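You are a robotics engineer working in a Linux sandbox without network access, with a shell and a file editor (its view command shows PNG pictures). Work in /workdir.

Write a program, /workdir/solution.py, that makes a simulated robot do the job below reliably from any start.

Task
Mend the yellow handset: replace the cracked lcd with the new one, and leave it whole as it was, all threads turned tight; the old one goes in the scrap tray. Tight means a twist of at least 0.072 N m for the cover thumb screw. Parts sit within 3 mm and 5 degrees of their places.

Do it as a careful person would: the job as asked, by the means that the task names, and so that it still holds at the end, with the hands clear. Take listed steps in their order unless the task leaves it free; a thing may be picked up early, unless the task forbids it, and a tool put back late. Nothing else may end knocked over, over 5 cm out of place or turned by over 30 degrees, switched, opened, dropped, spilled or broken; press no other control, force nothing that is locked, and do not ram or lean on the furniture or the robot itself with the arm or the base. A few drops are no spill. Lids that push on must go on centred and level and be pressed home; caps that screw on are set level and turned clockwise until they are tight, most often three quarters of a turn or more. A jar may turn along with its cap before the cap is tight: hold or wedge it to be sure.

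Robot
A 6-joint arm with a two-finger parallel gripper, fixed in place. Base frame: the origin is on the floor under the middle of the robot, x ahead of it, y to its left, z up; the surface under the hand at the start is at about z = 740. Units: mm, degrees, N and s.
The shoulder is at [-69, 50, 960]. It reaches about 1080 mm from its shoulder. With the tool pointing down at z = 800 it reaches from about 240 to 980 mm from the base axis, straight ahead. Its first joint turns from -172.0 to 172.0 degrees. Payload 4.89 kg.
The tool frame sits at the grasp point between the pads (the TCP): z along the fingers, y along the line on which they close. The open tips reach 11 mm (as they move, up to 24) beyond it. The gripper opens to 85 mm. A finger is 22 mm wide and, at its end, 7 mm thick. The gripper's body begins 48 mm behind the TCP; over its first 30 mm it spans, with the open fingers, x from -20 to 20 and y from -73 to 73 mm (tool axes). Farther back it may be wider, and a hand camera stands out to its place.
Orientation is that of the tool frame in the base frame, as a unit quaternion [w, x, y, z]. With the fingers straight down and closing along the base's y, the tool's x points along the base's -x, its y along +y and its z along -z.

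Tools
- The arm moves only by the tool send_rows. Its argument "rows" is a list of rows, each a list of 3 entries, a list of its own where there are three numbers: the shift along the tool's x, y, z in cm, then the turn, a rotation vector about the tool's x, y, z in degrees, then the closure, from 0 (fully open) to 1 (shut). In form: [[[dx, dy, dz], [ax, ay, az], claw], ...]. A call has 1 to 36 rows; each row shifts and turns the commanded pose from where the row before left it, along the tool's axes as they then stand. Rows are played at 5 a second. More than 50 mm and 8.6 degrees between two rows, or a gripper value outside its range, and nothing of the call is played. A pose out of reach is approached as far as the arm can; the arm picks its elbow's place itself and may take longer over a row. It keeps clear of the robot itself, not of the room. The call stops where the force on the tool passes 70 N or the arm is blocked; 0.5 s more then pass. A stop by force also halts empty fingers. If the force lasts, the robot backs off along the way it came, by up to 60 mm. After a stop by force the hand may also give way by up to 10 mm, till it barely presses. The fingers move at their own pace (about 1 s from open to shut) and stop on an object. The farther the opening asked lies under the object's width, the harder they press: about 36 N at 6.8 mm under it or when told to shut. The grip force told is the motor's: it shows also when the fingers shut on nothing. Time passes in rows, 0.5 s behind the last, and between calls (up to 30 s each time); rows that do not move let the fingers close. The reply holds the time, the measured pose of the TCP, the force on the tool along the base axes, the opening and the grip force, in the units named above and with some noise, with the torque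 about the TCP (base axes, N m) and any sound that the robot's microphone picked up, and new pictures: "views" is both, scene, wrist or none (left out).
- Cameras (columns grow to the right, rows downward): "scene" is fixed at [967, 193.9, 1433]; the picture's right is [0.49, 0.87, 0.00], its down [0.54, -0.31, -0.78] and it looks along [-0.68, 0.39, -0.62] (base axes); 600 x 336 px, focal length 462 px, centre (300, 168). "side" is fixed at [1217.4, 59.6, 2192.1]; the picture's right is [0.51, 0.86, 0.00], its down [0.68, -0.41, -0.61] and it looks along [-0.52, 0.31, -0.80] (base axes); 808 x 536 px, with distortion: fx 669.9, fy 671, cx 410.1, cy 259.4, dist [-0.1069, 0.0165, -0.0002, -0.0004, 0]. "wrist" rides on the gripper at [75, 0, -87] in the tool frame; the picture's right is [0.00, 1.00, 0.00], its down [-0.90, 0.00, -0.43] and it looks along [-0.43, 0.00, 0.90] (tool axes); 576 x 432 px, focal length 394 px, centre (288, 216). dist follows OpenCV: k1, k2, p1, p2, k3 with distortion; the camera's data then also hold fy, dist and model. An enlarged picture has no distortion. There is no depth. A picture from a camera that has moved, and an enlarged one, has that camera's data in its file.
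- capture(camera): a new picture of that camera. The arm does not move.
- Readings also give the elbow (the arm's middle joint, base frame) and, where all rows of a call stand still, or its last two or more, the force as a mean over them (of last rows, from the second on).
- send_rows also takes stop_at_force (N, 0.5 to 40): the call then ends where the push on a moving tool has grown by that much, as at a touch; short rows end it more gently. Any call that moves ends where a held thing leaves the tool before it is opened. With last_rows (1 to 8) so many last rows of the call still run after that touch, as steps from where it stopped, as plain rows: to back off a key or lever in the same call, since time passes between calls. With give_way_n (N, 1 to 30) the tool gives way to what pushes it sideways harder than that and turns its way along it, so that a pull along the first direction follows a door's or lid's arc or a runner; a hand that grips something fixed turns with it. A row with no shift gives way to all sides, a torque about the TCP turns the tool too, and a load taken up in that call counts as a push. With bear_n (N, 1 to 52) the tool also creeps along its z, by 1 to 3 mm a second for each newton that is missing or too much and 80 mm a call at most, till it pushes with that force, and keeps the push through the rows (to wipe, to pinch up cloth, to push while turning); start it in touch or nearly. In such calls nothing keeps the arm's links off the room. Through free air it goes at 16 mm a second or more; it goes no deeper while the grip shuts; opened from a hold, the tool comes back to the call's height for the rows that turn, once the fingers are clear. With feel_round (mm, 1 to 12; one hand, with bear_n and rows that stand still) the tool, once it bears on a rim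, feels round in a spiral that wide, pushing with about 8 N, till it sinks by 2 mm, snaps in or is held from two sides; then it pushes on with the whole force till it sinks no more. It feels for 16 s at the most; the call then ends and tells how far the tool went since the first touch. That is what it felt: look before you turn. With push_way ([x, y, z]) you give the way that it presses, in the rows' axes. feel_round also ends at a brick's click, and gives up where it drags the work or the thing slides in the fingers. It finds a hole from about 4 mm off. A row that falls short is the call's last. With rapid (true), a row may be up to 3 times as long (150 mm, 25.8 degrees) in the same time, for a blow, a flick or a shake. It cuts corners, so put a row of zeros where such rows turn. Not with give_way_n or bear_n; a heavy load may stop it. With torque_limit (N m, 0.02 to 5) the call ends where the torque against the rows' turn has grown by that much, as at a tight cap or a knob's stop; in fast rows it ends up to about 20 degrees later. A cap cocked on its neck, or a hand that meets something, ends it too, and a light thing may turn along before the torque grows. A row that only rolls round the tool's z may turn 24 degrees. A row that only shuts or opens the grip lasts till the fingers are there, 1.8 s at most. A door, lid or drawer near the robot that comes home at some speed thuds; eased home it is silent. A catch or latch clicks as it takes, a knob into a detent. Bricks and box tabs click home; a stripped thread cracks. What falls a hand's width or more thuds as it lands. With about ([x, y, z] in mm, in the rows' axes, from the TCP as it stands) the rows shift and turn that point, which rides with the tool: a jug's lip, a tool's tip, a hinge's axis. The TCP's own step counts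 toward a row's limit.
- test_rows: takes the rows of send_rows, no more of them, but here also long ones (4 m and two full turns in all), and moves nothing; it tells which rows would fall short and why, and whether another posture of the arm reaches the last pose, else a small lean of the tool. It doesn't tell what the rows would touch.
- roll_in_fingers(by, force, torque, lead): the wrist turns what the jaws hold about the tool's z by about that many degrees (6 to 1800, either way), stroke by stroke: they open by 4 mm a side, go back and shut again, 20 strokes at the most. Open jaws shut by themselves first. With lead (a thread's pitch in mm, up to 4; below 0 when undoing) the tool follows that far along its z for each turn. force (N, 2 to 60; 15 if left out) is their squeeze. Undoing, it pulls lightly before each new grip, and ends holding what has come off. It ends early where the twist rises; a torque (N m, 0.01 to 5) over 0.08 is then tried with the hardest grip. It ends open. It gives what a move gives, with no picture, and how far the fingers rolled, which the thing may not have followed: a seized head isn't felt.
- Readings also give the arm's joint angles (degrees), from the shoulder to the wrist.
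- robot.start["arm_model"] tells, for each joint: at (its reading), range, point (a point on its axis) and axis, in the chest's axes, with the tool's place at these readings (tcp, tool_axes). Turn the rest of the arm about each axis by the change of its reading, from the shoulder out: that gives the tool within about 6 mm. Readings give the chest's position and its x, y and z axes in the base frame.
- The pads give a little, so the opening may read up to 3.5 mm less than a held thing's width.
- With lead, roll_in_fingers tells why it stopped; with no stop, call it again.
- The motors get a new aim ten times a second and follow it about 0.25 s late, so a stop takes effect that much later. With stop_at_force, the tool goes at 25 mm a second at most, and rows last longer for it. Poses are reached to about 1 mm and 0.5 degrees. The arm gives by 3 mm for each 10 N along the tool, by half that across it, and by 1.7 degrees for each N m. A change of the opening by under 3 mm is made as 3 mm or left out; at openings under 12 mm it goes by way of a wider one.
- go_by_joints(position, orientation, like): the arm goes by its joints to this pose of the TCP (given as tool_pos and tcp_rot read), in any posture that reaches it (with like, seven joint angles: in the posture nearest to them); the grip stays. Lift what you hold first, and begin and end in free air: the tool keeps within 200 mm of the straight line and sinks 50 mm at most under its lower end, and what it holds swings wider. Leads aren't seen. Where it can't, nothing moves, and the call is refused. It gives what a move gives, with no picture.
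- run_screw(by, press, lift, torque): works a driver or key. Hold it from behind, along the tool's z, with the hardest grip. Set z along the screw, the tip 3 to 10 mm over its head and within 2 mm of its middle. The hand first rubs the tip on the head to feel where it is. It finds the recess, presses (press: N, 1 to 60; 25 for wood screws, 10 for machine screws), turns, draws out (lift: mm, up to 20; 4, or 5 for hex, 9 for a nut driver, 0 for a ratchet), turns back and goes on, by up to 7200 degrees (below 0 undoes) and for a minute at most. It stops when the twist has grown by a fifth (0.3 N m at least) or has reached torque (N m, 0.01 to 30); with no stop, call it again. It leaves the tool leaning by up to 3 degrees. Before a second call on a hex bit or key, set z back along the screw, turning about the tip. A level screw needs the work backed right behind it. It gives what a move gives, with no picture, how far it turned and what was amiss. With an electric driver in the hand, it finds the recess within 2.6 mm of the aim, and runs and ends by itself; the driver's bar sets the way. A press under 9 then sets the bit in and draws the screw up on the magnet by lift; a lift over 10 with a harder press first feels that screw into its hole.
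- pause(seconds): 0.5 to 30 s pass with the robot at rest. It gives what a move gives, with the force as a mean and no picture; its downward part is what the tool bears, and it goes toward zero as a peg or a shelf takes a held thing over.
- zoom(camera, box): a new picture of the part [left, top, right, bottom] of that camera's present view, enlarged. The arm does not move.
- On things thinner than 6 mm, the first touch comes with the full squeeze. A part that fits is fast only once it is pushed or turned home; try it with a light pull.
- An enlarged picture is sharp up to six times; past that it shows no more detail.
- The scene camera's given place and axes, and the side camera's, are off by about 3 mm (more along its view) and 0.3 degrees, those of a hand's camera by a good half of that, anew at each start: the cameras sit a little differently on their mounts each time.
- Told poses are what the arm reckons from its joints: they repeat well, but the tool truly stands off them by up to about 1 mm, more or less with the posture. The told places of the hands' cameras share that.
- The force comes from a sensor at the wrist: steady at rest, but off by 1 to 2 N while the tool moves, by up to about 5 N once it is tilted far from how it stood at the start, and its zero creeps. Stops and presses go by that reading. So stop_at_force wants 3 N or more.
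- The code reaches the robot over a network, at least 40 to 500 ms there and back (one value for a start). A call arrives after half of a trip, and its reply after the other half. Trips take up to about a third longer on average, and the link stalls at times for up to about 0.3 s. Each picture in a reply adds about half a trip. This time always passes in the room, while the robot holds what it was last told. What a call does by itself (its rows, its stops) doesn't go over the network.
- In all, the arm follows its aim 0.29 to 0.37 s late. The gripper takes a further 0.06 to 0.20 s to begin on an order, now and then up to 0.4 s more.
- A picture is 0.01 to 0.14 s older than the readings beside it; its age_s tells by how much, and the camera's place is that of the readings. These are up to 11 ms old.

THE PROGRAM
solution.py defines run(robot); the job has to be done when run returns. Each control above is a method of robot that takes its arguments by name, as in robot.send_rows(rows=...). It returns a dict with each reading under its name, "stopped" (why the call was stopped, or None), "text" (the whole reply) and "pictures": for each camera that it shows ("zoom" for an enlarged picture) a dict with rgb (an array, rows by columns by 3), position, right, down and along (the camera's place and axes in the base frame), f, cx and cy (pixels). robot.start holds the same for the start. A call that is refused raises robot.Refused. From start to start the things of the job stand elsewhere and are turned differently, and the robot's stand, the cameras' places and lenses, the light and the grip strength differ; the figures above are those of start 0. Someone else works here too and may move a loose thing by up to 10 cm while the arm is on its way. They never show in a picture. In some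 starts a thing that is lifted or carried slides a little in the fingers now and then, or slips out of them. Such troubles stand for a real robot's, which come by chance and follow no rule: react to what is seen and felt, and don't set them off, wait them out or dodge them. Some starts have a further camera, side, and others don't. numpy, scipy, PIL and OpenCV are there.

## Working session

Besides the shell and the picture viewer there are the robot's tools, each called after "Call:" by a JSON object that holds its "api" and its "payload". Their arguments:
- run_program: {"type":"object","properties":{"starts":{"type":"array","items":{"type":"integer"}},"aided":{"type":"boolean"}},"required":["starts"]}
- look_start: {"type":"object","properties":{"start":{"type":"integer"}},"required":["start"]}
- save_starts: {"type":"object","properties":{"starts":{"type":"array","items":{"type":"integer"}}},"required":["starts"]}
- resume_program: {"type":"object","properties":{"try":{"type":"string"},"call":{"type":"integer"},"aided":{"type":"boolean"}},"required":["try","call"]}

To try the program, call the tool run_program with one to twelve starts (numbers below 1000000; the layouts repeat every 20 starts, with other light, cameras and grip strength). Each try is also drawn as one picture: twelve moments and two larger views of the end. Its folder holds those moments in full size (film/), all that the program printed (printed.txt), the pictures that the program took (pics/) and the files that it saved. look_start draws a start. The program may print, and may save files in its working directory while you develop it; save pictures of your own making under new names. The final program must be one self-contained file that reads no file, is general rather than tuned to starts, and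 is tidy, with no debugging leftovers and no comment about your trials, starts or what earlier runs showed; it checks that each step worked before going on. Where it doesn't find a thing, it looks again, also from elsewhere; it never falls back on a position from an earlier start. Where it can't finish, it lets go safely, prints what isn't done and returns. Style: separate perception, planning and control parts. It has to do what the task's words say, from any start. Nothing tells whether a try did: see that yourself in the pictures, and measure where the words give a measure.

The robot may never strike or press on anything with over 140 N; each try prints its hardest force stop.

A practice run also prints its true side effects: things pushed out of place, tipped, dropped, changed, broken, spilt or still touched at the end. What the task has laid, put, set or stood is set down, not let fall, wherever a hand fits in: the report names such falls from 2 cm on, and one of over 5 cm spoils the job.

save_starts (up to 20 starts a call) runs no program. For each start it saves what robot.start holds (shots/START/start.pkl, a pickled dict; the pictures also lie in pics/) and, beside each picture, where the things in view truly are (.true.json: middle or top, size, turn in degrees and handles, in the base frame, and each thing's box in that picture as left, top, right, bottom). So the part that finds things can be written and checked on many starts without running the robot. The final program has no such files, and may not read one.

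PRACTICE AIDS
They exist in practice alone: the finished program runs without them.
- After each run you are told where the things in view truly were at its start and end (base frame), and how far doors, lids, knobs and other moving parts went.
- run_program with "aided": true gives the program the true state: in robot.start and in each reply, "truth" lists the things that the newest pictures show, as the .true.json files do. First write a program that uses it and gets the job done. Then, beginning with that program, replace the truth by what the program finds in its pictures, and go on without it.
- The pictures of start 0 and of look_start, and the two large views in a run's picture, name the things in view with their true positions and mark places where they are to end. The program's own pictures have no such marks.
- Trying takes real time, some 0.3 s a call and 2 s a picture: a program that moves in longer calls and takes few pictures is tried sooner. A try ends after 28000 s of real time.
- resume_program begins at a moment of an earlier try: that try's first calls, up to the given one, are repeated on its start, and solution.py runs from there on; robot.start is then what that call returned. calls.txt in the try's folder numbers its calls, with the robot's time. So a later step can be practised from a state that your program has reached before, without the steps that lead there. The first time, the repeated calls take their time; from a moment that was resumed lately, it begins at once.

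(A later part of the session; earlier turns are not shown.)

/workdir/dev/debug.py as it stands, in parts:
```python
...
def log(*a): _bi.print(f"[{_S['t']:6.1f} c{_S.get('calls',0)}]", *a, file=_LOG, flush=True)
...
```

```bash
cd /workdir/runs/017_start0; cut -c1-230 log.txt | sed -n 1,140p
```

```text
[   1.1 c1]     send_rows2  p=[147.9, 595.2, 1049.9] j6=68.7 F=[0.4, 0.9, -0.3] Tz=-0.01 gap=85.1 ff=0.0
[   1.1 c2]   view v001 scene
[   5.7 c3]     send_rows8  p=[336.1, 477.8, 1052.2] j6=-13.9 F=[-0.1, 0.4, -0.4] Tz=0.02 gap=85.1 ff=0.0
[   5.7 c4]   view v002 wrist
[   5.7 c4]       fit back cover ['v002'] [389.04 554.71 771.73] y0.08 t-0.3,0.0 sup 0.92 seen 0.73
[   5.7 c4]       fit back cover ['v002'] [389.14 554.77 771.6 ] y-179.89 t0.3,-0.1 sup 0.69 seen 0.73
[   5.7 c4] > measure_handset [389.04 554.71 771.73] y0.08 t-0.3,0.0
[   9.2 c5]     send_rows13  p=[388.6, 555.6, 881.9] j6=90.0 F=[-0.5, 0.4, 0.1] Tz=0.02 gap=85.1 ff=0.0
[   9.2 c6]   view v003 wrist
[   9.2 c6]       fit back cover ['v003'] [389.83 554.65 772.42] y0.27 t0.2,-0.4 sup 0.97 seen 0.80
[   9.2 c6]       fit back cover ['v003'] [389.74 554.48 771.98] y-179.90 t-0.0,-0.0 sup 0.70 seen 0.80
[  12.3 c7]     send_rows11  p=[388.4, 555.3, 881.9] j6=0.0 F=[-0.8, 0.4, 0.5] Tz=0.02 gap=85.1 ff=0.1
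[  12.3 c8]   view v004 wrist
[  12.3 c8]       fit back cover ['v004'] [389.15 554.21 772.73] y179.96 t0.1,0.3 sup 0.72 seen 0.80
[  12.3 c8]       fit back cover ['v004'] [389.18 554.21 772.71] y-0.03 t-0.1,-0.3 sup 0.91 seen 0.80
[  15.4 c9]     send_rows11  p=[388.3, 555.4, 882.0] j6=-90.0 F=[-0.3, -0.1, -0.1] Tz=0.01 gap=85.1 ff=0.1
[  15.4 c10]   view v005 wrist
[  15.4 c10]       fit back cover ['v005'] [389.86 553.62 773.23] y-179.99 t0.4,0.1 sup 0.67 seen 0.80
[  15.4 c10]       fit back cover ['v005'] [388.99 554.09 772.  ] y-0.03 t0.1,-0.3 sup 0.87 seen 0.80
[  16.8 c11]     send_rows2  p=[388.3, 555.4, 821.9] j6=-89.9 F=[-0.3, 0.6, 0.2] Tz=0.02 gap=14.4 ff=0.1
[  20.4 c12]     send_rows23 {'stop_at_force': 3.5} p=[388.3, 555.2, 807.7] j6=-89.9 F=[-0.2, 0.5, 1.0] Tz=0.03 gap=14.8 ff=0.0 stopped in row 15: the force on the tool changed by as much as was asked; the commanded pose now lies 
[  21.7 c13]     send_rows3  p=[388.4, 555.1, 847.3] j6=-89.9 F=[0.3, 0.2, -0.1] Tz=0.0 gap=14.8 ff=0.0
[  21.7 c13] > survey [Thing(name='scrap tray', size=(110, 100, 24), face=18, patc
[  27.3 c14]     send_rows19  p=[178.9, 524.2, 1019.1] j6=62.9 F=[-0.2, 0.4, 0.9] Tz=0.0 gap=85.1 ff=0.1
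[  27.3 c15]   view v006 wrist
[  27.3 c15]       fit short parts rest ['v006'] [505.59 482.37 740.14] y171.41 t0.0,0.0 sup 0.15 seen 0.79
[  27.3 c15]       fit short parts rest ['v006'] [197.69 529.06 740.13] y-179.81 t0.0,0.0 sup 0.45 seen 1.00
[  27.3 c15]       fit long parts rest ['v006'] [201.12 542.95 740.14] y118.69 t-0.0,0.0 sup 0.03 seen 1.00
[  27.3 c15]       fit long parts rest ['v006'] [396.18 483.16 740.13] y-1.10 t-0.0,-0.0 sup 0.08 seen 0.91
[  27.3 c15]       fit screw stand ['v006'] [309.76 538.72 740.12] y112.11 t-0.0,-0.0 sup 0.22 seen 1.00
[  27.3 c15]       fit screw stand ['v006'] [507.68 431.58 740.13] y21.06 t0.0,0.0 sup 0.27 seen 0.83
[  27.3 c15]       fit screw stand ['v006'] [310.28 579.66 740.13] y57.48 t-0.0,0.0 sup 0.16 seen 1.00
[  31.4 c16]     send_rows9  p=[469.1, 544.1, 1018.8] j6=41.7 F=[-0.2, 0.2, 0.6] Tz=0.01 gap=85.1 ff=0.0
[  31.4 c17]   view v007 wrist
[  31.4 c17]       fit scrap tray ['v007'] [590.49 664.36 740.13] y-0.13 t0.0,-0.0 sup 0.49 seen 0.38
[  31.4 c17]       fit short parts rest ['v007'] [508.27 468.04 739.99] y101.23 t0.2,0.0 sup 0.72 seen 1.00
[  31.4 c17]       fit long parts rest ['v007'] [512.77 429.82 740.15] y101.36 t-0.0,-0.0 sup 0.12 seen 1.00
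[  31.4 c17]       fit screw stand ['v007'] [504.62 438.   740.12] y114.51 t0.0,-0.0 sup 0.08 seen 1.00
[  31.4 c17]       fit screw stand ['v007'] [401.51 670.08 740.28] y179.95 t-0.1,-0.0 sup 0.66 seen 0.81
[  35.3 c18]     send_rows7  p=[298.9, 424.3, 1018.8] j6=44.7 F=[0.3, 0.6, 0.5] Tz=0.01 gap=85.1 ff=0.1
[  35.3 c19]   view v008 wrist
[  35.3 c19]       fit long parts rest ['v008'] [571.2  451.25 740.13] y153.01 t-0.0,0.0 sup 0.04 seen 0.50
[  38.7 c20]     send_rows9  p=[78.5, 614.2, 1018.8] j6=75.7 F=[-0.3, 0.4, 0.3] Tz=-0.01 gap=85.1 ff=0.1
[  38.7 c21]   view v009 wrist
[  38.7 c21]       fit long parts rest ['v009'] [189.15 644.98 740.99] y90.16 t-0.0,-0.2 sup 0.96 seen 0.59
[  43.3 c22]     send_rows14  p=[589.0, 593.2, 1018.7] j6=38.6 F=[-0.1, 0.2, 0.5] Tz=0.01 gap=85.1 ff=0.1
[  43.3 c23]   view v010 wrist
[  43.3 c23]       fit scrap tray ['v010'] [589.78 669.77 740.13] y0.10 t-0.0,0.0 sup 1.00 seen 0.50
[  43.3 c23] < survey set() 
[  43.3 c23] > locate new LCD
[  46.5 c24]     send_rows8  p=[501.4, 439.6, 849.2] j6=56.7 F=[-0.3, 0.4, 0.8] Tz=0.01 gap=85.1 ff=0.0
[  46.5 c25]   view v011 wrist
[  46.5 c25]       fit new LCD ['v011'] [505.22 433.78 754.1 ] y159.34 t8.9,-2.7 sup 0.35 seen 0.87
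[  48.1 c26]     send_rows4  p=[472.9, 397.0, 849.3] j6=54.5 F=[0.6, 0.5, 0.2] Tz=0.01 gap=85.1 ff=0.1
[  48.1 c27]   view v012 wrist
[  49.9 c28]     send_rows5  p=[509.2, 479.5, 849.4] j6=59.3 F=[0.0, 0.5, 0.4] Tz=0.01 gap=85.1 ff=0.0
[  49.9 c29]   view v013 wrist
[  49.9 c29]       fit new LCD ['v012', 'v013'] [497.43 437.63 753.64] y158.83 t-0.3,-0.3 sup 1.00 seen 0.71
[  49.9 c29]       fit new LCD ['v012', 'v013'] [497.43 437.63 753.64] y158.83 t-0.3,-0.3 sup 1.00 seen 0.71
[  49.9 c29]       fit new LCD ['v012', 'v013'] [497.43 437.63 753.64] y158.83 t-0.3,-0.3 sup 1.00 seen 0.71
[  49.9 c29]       fit new LCD ['v012', 'v013'] [497.43 437.63 753.64] y158.83 t-0.3,-0.3 sup 1.00 seen 0.71
[  49.9 c29]       fit new LCD ['v012', 'v013'] [497.43 437.63 753.64] y158.83 t-0.3,-0.3 sup 1.00 seen 0.71
[  49.9 c29]       fit new LCD ['v012', 'v013'] [497.43 437.63 753.64] y158.83 t-0.3,-0.3 sup 1.00 seen 0.71
[  49.9 c29]       fit new LCD ['v012', 'v013'] [497.43 437.63 753.64] y158.83 t-0.3,-0.3 sup 1.00 seen 0.71
[  49.9 c29]       fit new LCD ['v012', 'v013'] [497.43 437.63 753.64] y158.83 t-0.3,-0.3 sup 1.00 seen 0.71
[  49.9 c29]       fit new LCD ['v012', 'v013'] [497.43 437.63 753.64] y158.83 t-0.3,-0.3 sup 1.00 seen 0.71
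[  49.9 c29]       fit new LCD ['v012', 'v013'] [493.03 444.06 767.23] y157.78 t0.5,-8.3 sup 0.43 seen 0.71
[  49.9 c29]       fit new LCD ['v012', 'v013'] [497.43 437.63 753.64] y158.83 t-0.3,-0.3 sup 1.00 seen 0.71
[  49.9 c29]       fit new LCD ['v012', 'v013'] [490.32 446.84 774.72] y159.68 t-3.2,-11.8 sup 0.37 seen 0.71
[  49.9 c29]       fit short parts rest ['v012', 'v013'] [507.76 468.14 741.04] y101.38 t0.0,-0.2 sup 0.72 seen 0.86
[  49.9 c29]       fit short parts rest ['v012', 'v013'] [507.76 468.14 741.04] y101.38 t0.0,-0.2 sup 0.72 seen 0.86
[  49.9 c29]       fit short parts rest ['v012', 'v013'] [507.77 468.14 741.06] y101.39 t0.1,-0.2 sup 0.72 seen 0.86
[  49.9 c29]       fit screw stand ['v012', 'v013'] [506.3  440.42 740.16] y109.77 t0.0,0.0 sup 0.09 seen 1.00
[  49.9 c29]       fit screw stand ['v012', 'v013'] [462.05 512.89 740.01] y4.28 t-0.0,0.0 sup 0.15 seen 0.88
[  49.9 c29]       fit screw stand ['v012', 'v013'] [504.61 439.38 740.13] y111.11 t-0.0,-0.0 sup 0.06 seen 1.00
[  49.9 c29]       fit screw stand ['v012', 'v013'] [464.11 521.5  740.16] y43.92 t0.0,-0.0 sup 0.12 seen 0.84
[  49.9 c29] < locate [497.43 437.63 753.64] y158.83 t-0.3,-0.3 truth [498.0, 438.0, 754.0] y159.0 t0
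[  49.9 c29] > plan_grip new LCD [497.43 437.63 753.64] y158.83 t-0.3,-0.3 -23.999999999999996
[  49.9 c29] < plan_grip Grip([ 0.    0.   23.44] y180.00 t0.0,-0.0 w40 o51) truth [498.0, 438.0, 754.0] y159.0 t0
[  49.9 c29] > pick new LCD Grip([ 0.    0.   23.44] y180.00 t0.0,-0.0 w40 o51)
[  57.9 c30]     send_rows4  p=[496.7, 436.8, 806.4] j6=53.5 F=[0.0, 0.6, 0.5] Tz=0.01 gap=51.1 ff=0.1
[  57.9 c30] > confirm new LCD
[  57.9 c31]   view v014 wrist
[  57.9 c31]       fit new LCD ['v014'] [497.12 437.26 753.39] y158.85 t-0.2,-0.3 sup 1.00 seen 0.87
[  57.9 c31] < confirm [497.12 437.26 753.39] y158.85 t-0.2,-0.3 truth [498.0, 438.0, 754.0] y159.0 t0
[  57.9 c31] > settle [497.22 437.06 790.83] y-21.15 t0.2,0.3
[  59.3 c32]     send_rows3  p=[496.7, 436.9, 789.8] j6=53.5 F=[0.0, 0.0, 0.6] Tz=0.02 gap=51.1 ff=0.0
[  60.2 c33]     send_rows1  p=[496.6, 437.0, 790.8] j6=53.5 F=[-0.3, 0.1, 0.1] Tz=0.02 gap=51.1 ff=0.1
[  61.1 c34]     send_rows1  p=[497.5, 436.5, 790.8] j6=53.4 F=[-0.2, -0.3, -0.1] Tz=0.02 gap=51.1 ff=0.1
[  62.0 c35]     send_rows1  p=[496.5, 437.1, 790.9] j6=53.5 F=[-0.3, -0.4, 0.2] Tz=0.0 gap=51.1 ff=0.0
[  64.6 c36]     send_rows10 {'stop_at_force': 4} p=[496.5, 437.0, 776.3] j6=53.5 F=[0.4, 0.1, 0.6] Tz=0.02 gap=51.1 ff=0.1
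[  66.8 c37]     send_rows1  p=[496.5, 437.0, 776.5] j6=53.5 F=[-0.5, 0.2, 0.8] Tz=0.01 gap=40.1 ff=21.2
[  68.4 c38]     send_rows5 {'stop_at_force': 15} p=[497.4, 436.4, 788.4] j6=53.5 F=[0.0, 0.2, 0.2] Tz=-0.02 gap=40.1 ff=21.2
[  68.4 c38] > check_load
[  68.4 c39]   view v015 wrist
[  68.4 c39]       fit new LCD ['v015'] [497.59 435.1  765.05] y159.20 t-0.1,-1.6 sup 0.90 seen 0.62
[  68.4 c39] < check_load [-0.33 -1.46 23.05] y179.68 t-0.2,-1.5 
[  68.4 c39] > plan_spot new LCD [-0.33 -1.46 23.05] y179.68 t-0.2,-1.5 [497.16 435.02 765.34] y159.23 t0.0,-1.6
[  68.4 c39] < plan_spot [497.53 362.32 740.13] y-179.96 t0.0,0.0 truth [498.0, 436.0, 766.0] y159.0 t2
[  68.4 c39] > set_down [497.53 362.32 740.13] y-179.96 t0.0,0.0 740.1310996805819
[  70.5 c40]     send_rows6  p=[495.6, 362.8, 785.1] j6=27.1 F=[0.1, 0.3, 0.5] Tz=0.0 gap=40.1 ff=21.9
[  70.5 c40] > check_load
[  70.5 c41]   view v016 wrist
[  70.5 c41]       fit new LCD ['v016'] [496.42 361.59 762.09] y179.63 t0.4,-0.2 sup 0.88 seen 0.61
[  70.5 c41] < check_load [-0.24 -1.54 22.95] y179.70 t-0.5,-1.7 
[  71.5 c42]     send_rows1  p=[495.4, 362.9, 785.1] j6=26.4 F=[-0.1, -0.2, 0.2] Tz=0.0 gap=40.1 ff=21.7
[  74.1 c43]     send_rows15 {'stop_at_force': 3.5} p=[496.0, 363.0, 765.0] j6=26.4 F=[-0.3, 0.0, 0.3] Tz=0.0 gap=40.1 ff=21.4 stopped in row 10: the force on the tool changed by as much as was asked; the commanded pose now lies o
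[  74.1 c43] > let_go
[  75.2 c44]     send_rows1  p=[496.0, 363.0, 765.0] j6=26.4 F=[-0.3, 0.2, 0.2] Tz=0.01 gap=51.1 ff=0.1
[  76.5 c45]     send_rows3  p=[494.8, 363.0, 794.8] j6=26.5 F=[-0.5, 0.2, -0.2] Tz=0.0 gap=51.1 ff=0.1
[  76.5 c45] < set_down True 
[  76.5 c45] > take_out_screw -56.0
[  76.5 c45] > locate screw stand
[  79.2 c46]     send_rows10  p=[388.9, 669.8, 856.9] j6=53.4 F=[0.5, -0.2, 0.8] Tz=0.01 gap=85.1 ff=0.1
[  79.2 c47]   view v017 wrist
[  79.2 c47]       fit screw stand ['v017'] [404.5  670.47 740.89] y179.83 t-7.0,-1.9 sup 0.54 seen 1.00
[  80.9 c48]     send_rows4  p=[376.0, 622.9, 857.1] j6=51.9 F=[0.1, 0.3, 0.3] Tz=0.01 gap=85.1 ff=0.1
[  80.9 c49]   view v018 wrist
[  82.6 c50]     send_rows5  p=[375.0, 712.5, 857.4] j6=56.2 F=[-0.4, 0.3, 0.0] Tz=0.0 gap=85.1 ff=0.0
[  82.6 c51]   view v019 wrist
[  82.6 c51]       fit screw stand ['v018', 'v019'] [389.06 669.26 742.15] y0.24 t0.4,1.1 sup 0.99 seen 1.00
[  82.6 c51]       fit screw stand ['v018', 'v019'] [389.06 669.26 742.15] y0.24 t0.4,1.1 sup 0.99 seen 1.00
[  82.6 c51]       fit screw stand ['v018', 'v019'] [389.06 669.25 742.15] y0.24 t0.4,1.1 sup 0.99 seen 1.00
[  82.6 c51]       fit screw stand ['v018', 'v019'] [389.06 669.26 742.15] y0.24 t0.4,1.1 sup 0.99 seen 1.00
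[  82.6 c51]       fit screw stand ['v018', 'v019'] [389.06 669.25 742.15] y0.24 t0.4,1.1 sup 0.99 seen 1.00
[  82.6 c51]       fit screw stand ['v018', 'v019'] [389.06 669.25 742.15] y0.24 t0.4,1.1 sup 0.99 seen 1.00
[  82.6 c51]       fit screw stand ['v018', 'v019'] [389.06 669.26 742.16] y0.24 t0.4,1.1 sup 0.99 seen 1.00
[  82.6 c51]       fit screw stand ['v018', 'v019'] [389.05 669.26 742.16] y0.24 t0.4,1.1 sup 0.99 seen 1.00
[  82.6 c51]       fit screw stand ['v018', 'v019'] [380.89 655.61 779.4 ] y-7.37 t-22.8,-10.6 sup 0.37 seen 0.94
[  82.6 c51]       fit screw stand ['v018', 'v019'] [379.44 678.4  773.18] y-0.09 t-0.7,0.7 sup 0.27 seen 0.98
[  82.6 c51]       fit screw stand ['v018', 'v019'] [380.88 655.6  779.42] y-7.37 t-22.8,-10.6 sup 0.37 seen 0.94
[  82.6 c51]       fit screw stand ['v018', 'v019'] [379.42 678.38 773.13] y-0.11 t-0.7,0.8 sup 0.27 seen 0.98
[  82.6 c51] < locate [389.06 669.25 742.15] y0.24 t0.4,1.1 truth [390.0, 670.0, 746.0] y0.0 t0
[  88.5 c52]     send_rows16  p=[333.0, 554.0, 838.9] j6=165.2 F=[0.0, 0.7, 0.2] Tz=0.01 gap=25.6 ff=0.1
[  88.5 c52] > settle [333.4  554.21 821.2 ] y-113.75 t0.0,-0.0
[  89.8 c53]     send_rows3  p=[333.0, 554.3, 820.5] j6=165.1 F=[0.3, 0.3, 0.1] Tz=0.01 gap=25.6 ff=0.1
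[  90.6 c54]     send_rows1  p=[332.8, 554.1, 821.5] j6=165.1 F=[-0.2, 0.0, 0.1] Tz=0.0 gap=25.6 ff=0.0
[  91.5 c55]     send_rows1  p=[333.7, 553.7, 821.5] j6=164.5 F=[-0.1, 0.5, 0.6] Tz=-0.01 gap=25.6 ff=0.0
[  92.4 c56]     send_rows1  p=[333.0, 554.1, 821.6] j6=164.6 F=[-0.1, 0.0, 0.5] Tz=-0.01 gap=25.6 ff=0.1
[  94.9 c57]     send_rows9 {'stop_at_force': 4} p=[333.0, 554.4, 808.7] j6=164.6 F=[0.4, 0.0, 0.1] Tz=0.01 gap=25.6 ff=0.1
```

View /workdir/runs/017_start0/film.png

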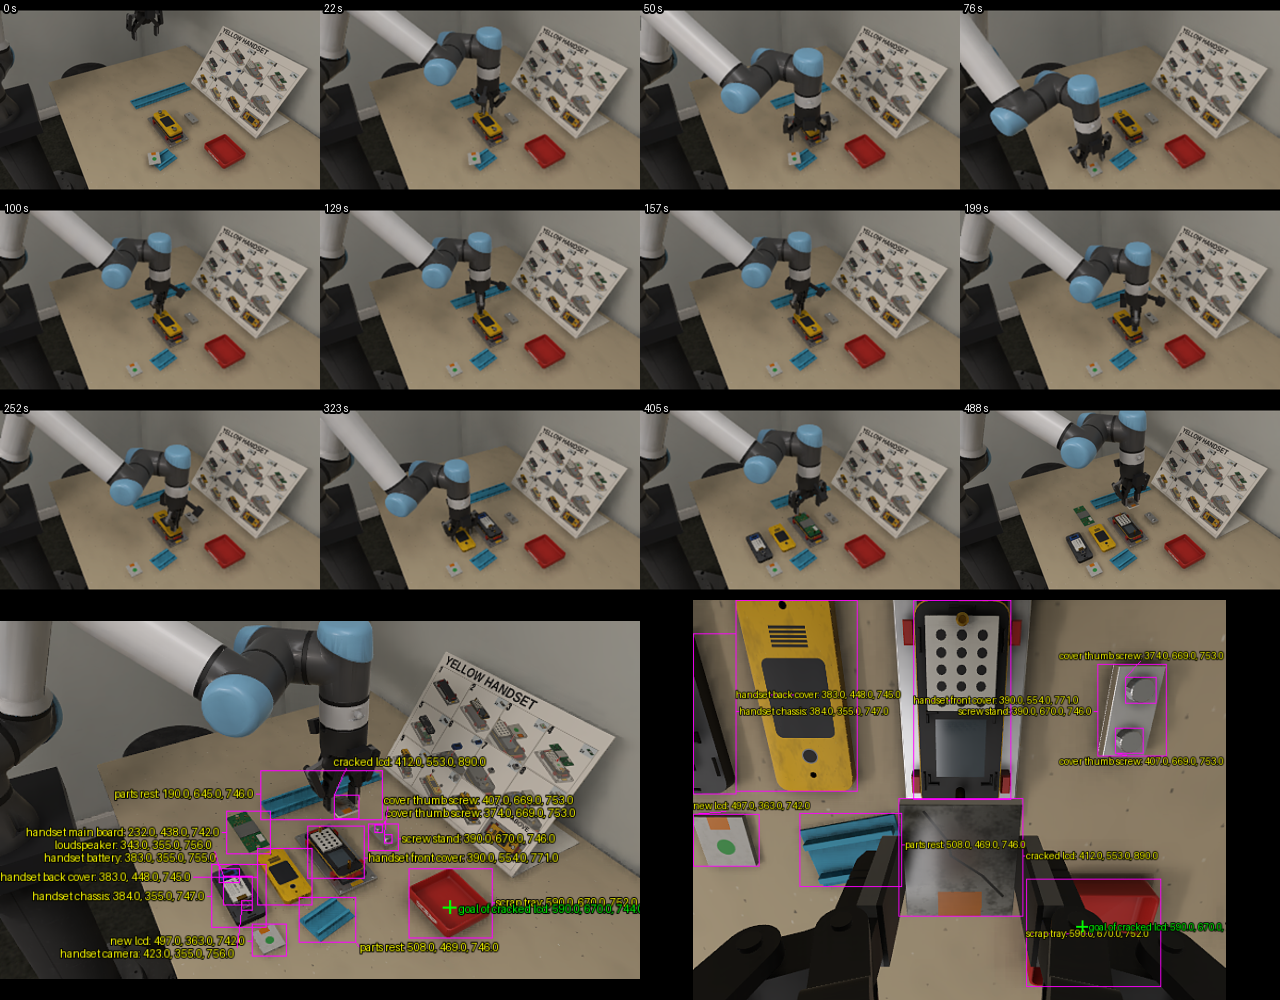

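```bash
cd /workdir; cat > dev/lg.sh <<'EOF'
#!/bin/sh
# lg.sh run from_t to_t : log excerpt, duplicates and poor fits folded
awk -v a=$2 -v b=$3 '{t=substr($0,2,6)+0} t>=a && t<=b' /workdir/runs/$1/log.txt | sed -e 's/; the commanded pose.*//' -e 's/the force on the tool changed by as much as was asked/FORCE/' -e "s/'stop_at_force'/saf/" -e 's/send_rows/r/' -e 's/  */ /g' | awk '/ fit /{k=$0; sub(/ y-?[0-9].*/,"",k); n=split($0,w," "); if (w[n-2]+0<'${4:-0.5}') next; if (k==last) next; last=k} {print}' | cut -c1-190
EOF
chmod +x dev/lg.sh; dev/lg.sh 017_start0 95 200
```

```text
[ 96.3 c58] r1 p=[333.7, 554.0, 808.7] j6=164.6 F=[2.2, -1.0, 0.7] Tz=0.02 gap=14.8 ff=24.1
[ 100.0 c59] r15 p=[333.4, 554.6, 809.4] j6=-164.7 F=[0.2, -0.4, 3.2] Tz=-0.01 gap=14.8 ff=24.7
[ 101.1 c60] r1 p=[333.6, 554.6, 808.3] j6=-164.8 F=[-0.1, 0.2, 0.3] Tz=-0.01 gap=24.9 ff=0.1
[ 102.0 c61] r1 p=[333.7, 554.7, 809.5] j6=-164.8 F=[-0.1, 0.1, 0.3] Tz=0.0 gap=24.9 ff=0.1
[ 105.7 c62] r15 p=[333.7, 554.6, 809.6] j6=165.2 F=[-0.2, 0.3, 0.3] Tz=0.01 gap=24.9 ff=0.0
[ 107.0 c63] r1 p=[334.1, 554.4, 809.7] j6=165.3 F=[1.6, -0.6, 0.6] Tz=0.0 gap=14.8 ff=22.1
[ 110.6 c64] r15 p=[333.6, 554.5, 810.4] j6=-165.2 F=[0.3, -0.4, 2.9] Tz=0.0 gap=14.8 ff=22.4
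[ 111.7 c65] r1 p=[333.5, 554.6, 809.4] j6=-165.4 F=[-0.2, 0.6, 0.5] Tz=0.01 gap=24.9 ff=0.1
[ 112.6 c66] r1 p=[333.6, 554.5, 810.2] j6=-165.3 F=[-0.1, 0.2, -0.1] Tz=0.01 gap=24.9 ff=0.0
[ 116.3 c67] r15 p=[333.7, 554.5, 810.1] j6=165.2 F=[0.6, 0.0, 0.3] Tz=0.03 gap=24.9 ff=0.1
[ 117.5 c68] r1 p=[334.0, 554.3, 810.1] j6=165.2 F=[2.1, -0.7, 0.3] Tz=0.01 gap=14.8 ff=28.2
[ 121.2 c69] r15 p=[333.7, 554.6, 810.7] j6=-165.1 F=[0.5, -0.6, 3.2] Tz=-0.01 gap=14.8 ff=27.5
[ 122.5 c70] r1 p=[333.6, 554.6, 809.7] j6=-165.1 F=[-0.2, 0.6, -0.1] Tz=0.0 gap=24.9 ff=0.0
[ 123.4 c71] r1 p=[333.4, 554.6, 810.8] j6=-165.1 F=[-0.1, 0.6, 0.3] Tz=-0.01 gap=24.9 ff=0.0
[ 127.1 c72] r15 p=[333.8, 554.7, 810.1] j6=165.4 F=[0.2, 0.4, -0.1] Tz=0.01 gap=24.9 ff=0.0
[ 128.8 c73] r1 p=[334.1, 554.6, 810.2] j6=165.4 F=[1.2, -0.2, 0.2] Tz=0.01 gap=14.8 ff=22.2
[ 132.4 c74] r15 p=[333.5, 554.7, 811.0] j6=-165.3 F=[1.1, 0.0, 0.8] Tz=-0.01 gap=14.8 ff=22.3
[ 133.5 c75] r1 p=[333.5, 554.7, 811.0] j6=-165.3 F=[0.2, -0.1, 0.6] Tz=0.0 gap=24.9 ff=0.1
[ 134.4 c76] r1 p=[333.5, 554.7, 811.0] j6=-165.3 F=[0.0, 0.1, 0.7] Tz=0.0 gap=24.9 ff=0.2
[ 138.1 c77] r15 p=[333.6, 554.6, 811.1] j6=164.9 F=[0.5, -0.3, 0.1] Tz=0.0 gap=24.9 ff=0.1
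[ 139.4 c78] r1 p=[333.9, 554.4, 811.2] j6=164.8 F=[2.2, -0.9, 0.1] Tz=0.01 gap=14.8 ff=21.5
[ 143.1 c79] r15 p=[333.7, 554.7, 811.5] j6=-165.1 F=[2.1, 2.3, 0.2] Tz=-0.01 gap=14.8 ff=21.8
[ 144.1 c80] r1 p=[333.6, 554.6, 811.5] j6=-164.9 F=[-0.3, -0.1, 0.1] Tz=0.01 gap=24.9 ff=0.1
[ 145.0 c81] r1 p=[333.6, 554.6, 811.5] j6=-164.9 F=[-0.1, -0.2, 0.2] Tz=0.03 gap=24.9 ff=0.1
[ 148.7 c82] r15 p=[333.5, 554.5, 811.6] j6=165.2 F=[-0.1, 0.2, 0.0] Tz=-0.01 gap=24.9 ff=0.1
[ 150.8 c83] r1 p=[333.9, 554.3, 811.5] j6=165.4 F=[2.9, -1.0, 0.3] Tz=0.01 gap=14.8 ff=35.9
[ 154.5 c84] r15 p=[333.4, 554.6, 812.2] j6=-165.3 F=[-0.5, 0.8, 0.4] Tz=-0.02 gap=14.8 ff=35.9
[ 155.8 c85] r1 p=[333.4, 554.6, 812.2] j6=-165.3 F=[-0.2, 0.4, 0.5] Tz=0.0 gap=24.9 ff=0.2
[ 156.7 c86] r1 p=[333.4, 554.6, 812.2] j6=-165.3 F=[-0.3, 0.4, 0.6] Tz=0.0 gap=24.9 ff=0.1
[ 160.3 c87] r15 p=[333.4, 554.5, 812.3] j6=165.0 F=[-0.7, 0.8, 0.3] Tz=-0.01 gap=24.9 ff=0.1
[ 161.6 c88] r1 p=[333.8, 554.3, 812.3] j6=165.0 F=[1.7, -0.5, 0.2] Tz=-0.02 gap=14.8 ff=22.5
[ 165.3 c89] r15 p=[333.1, 554.8, 812.7] j6=-165.2 F=[0.5, 0.1, 0.9] Tz=0.01 gap=14.8 ff=23.1
[ 167.0 c90] r5 {saf: 4.5} p=[333.1, 554.8, 815.7] j6=-165.2 F=[0.0, 0.2, -0.3] Tz=0.0 gap=14.8 ff=22.4
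[ 168.7 c91] r5 p=[333.1, 554.8, 833.4] j6=-165.2 F=[0.3, 0.6, -0.5] Tz=-0.01 gap=14.8 ff=23.0
[ 168.7 c91] > insert_screw [372.29 669.11 754.47] -140.0
[ 171.4 c92] r10 p=[371.7, 668.3, 800.9] j6=-139.9 F=[-0.6, 0.3, 0.6] Tz=0.02 gap=14.8 ff=22.9
[ 171.4 c92] > settle [372.29 669.11 789.54] y-165.45 t0.0,-0.0
[ 172.4 c93] r2 p=[371.9, 669.0, 788.6] j6=-139.9 F=[0.2, -0.2, 0.4] Tz=0.02 gap=14.8 ff=23.1
[ 173.3 c94] r1 p=[371.8, 668.9, 789.4] j6=-139.9 F=[0.1, 0.0, 0.3] Tz=0.0 gap=14.8 ff=22.4
[ 174.2 c95] r1 p=[371.9, 668.9, 789.3] j6=-139.9 F=[0.2, -0.2, 0.3] Tz=0.01 gap=14.8 ff=22.9
[ 175.1 c96] r1 p=[373.1, 669.3, 789.6] j6=-139.9 F=[0.3, 0.0, 0.0] Tz=0.01 gap=14.8 ff=22.5
[ 178.7 c97] r14 {saf: 3.5} p=[372.8, 669.4, 777.6] j6=-139.9 F=[-0.1, 0.3, 1.1] Tz=0.01 gap=14.8 ff=23.3 stopped in row 14: FORCE
[ 178.7 c97] > let_go
[ 179.8 c98] r1 p=[372.8, 669.4, 777.6] j6=-139.9 F=[-0.1, 0.4, 0.4] Tz=0.03 gap=26.0 ff=0.1
[ 181.2 c99] r4 p=[372.5, 669.2, 807.7] j6=-139.9 F=[-0.3, -0.1, 0.4] Tz=-0.02 gap=26.0 ff=0.0
[ 181.2 c99] > take_out_screw 53.0
[ 181.2 c99] > locate screw stand
[ 188.2 c100] r26 p=[377.7, 668.5, 858.9] j6=54.2 F=[-0.5, 0.3, 0.6] Tz=0.0 gap=85.1 ff=0.0
[ 188.2 c101] view v020 wrist
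[ 188.2 c101] fit screw stand ['v020'] [390.34 669.15 739.76] y0.10 t0.1,-0.3 sup 1.00 seen 1.00
[ 189.8 c102] r4 p=[376.9, 621.8, 858.5] j6=51.9 F=[-0.5, 0.6, 0.0] Tz=0.0 gap=85.1 ff=0.1
[ 189.8 c103] view v021 wrist
[ 191.6 c104] r5 p=[377.2, 711.9, 858.7] j6=56.1 F=[-0.1, 0.0, 1.1] Tz=-0.01 gap=85.1 ff=0.0
[ 191.6 c105] view v022 wrist
[ 191.6 c105] fit screw stand ['v021', 'v022'] [389.42 669.41 741.32] y0.17 t1.2,0.5 sup 1.00 seen 1.00
[ 191.6 c105] fit screw stand ['v021', 'v022'] [389.35 669.34 741.44] y0.21 t0.9,0.6 sup 1.00 seen 1.00
[ 191.6 c105] fit screw stand ['v021', 'v022'] [389.42 669.41 741.32] y0.17 t1.1,0.5 sup 1.00 seen 1.00
[ 191.6 c105] fit screw stand ['v021', 'v022'] [389.41 669.41 741.32] y0.17 t1.1,0.5 sup 1.00 seen 1.00
[ 191.6 c105] < locate [389.42 669.41 741.32] y0.17 t1.2,0.5 truth [390.0, 670.0, 746.0] y0.0 t0
[ 198.1 c106] r17 p=[442.3, 553.9, 839.1] j6=164.7 F=[0.3, 0.1, 0.1] Tz=-0.02 gap=24.9 ff=0.2
[ 198.1 c106] > settle [442.4 554.28 821.2 ] y-121.05 t-0.0,-0.0
[ 199.3 c107] r3 p=[442.3, 554.0, 821.1] j6=164.7 F=[0.2, 0.2, 0.2] Tz=0.01 gap=24.9 ff=0.1
```

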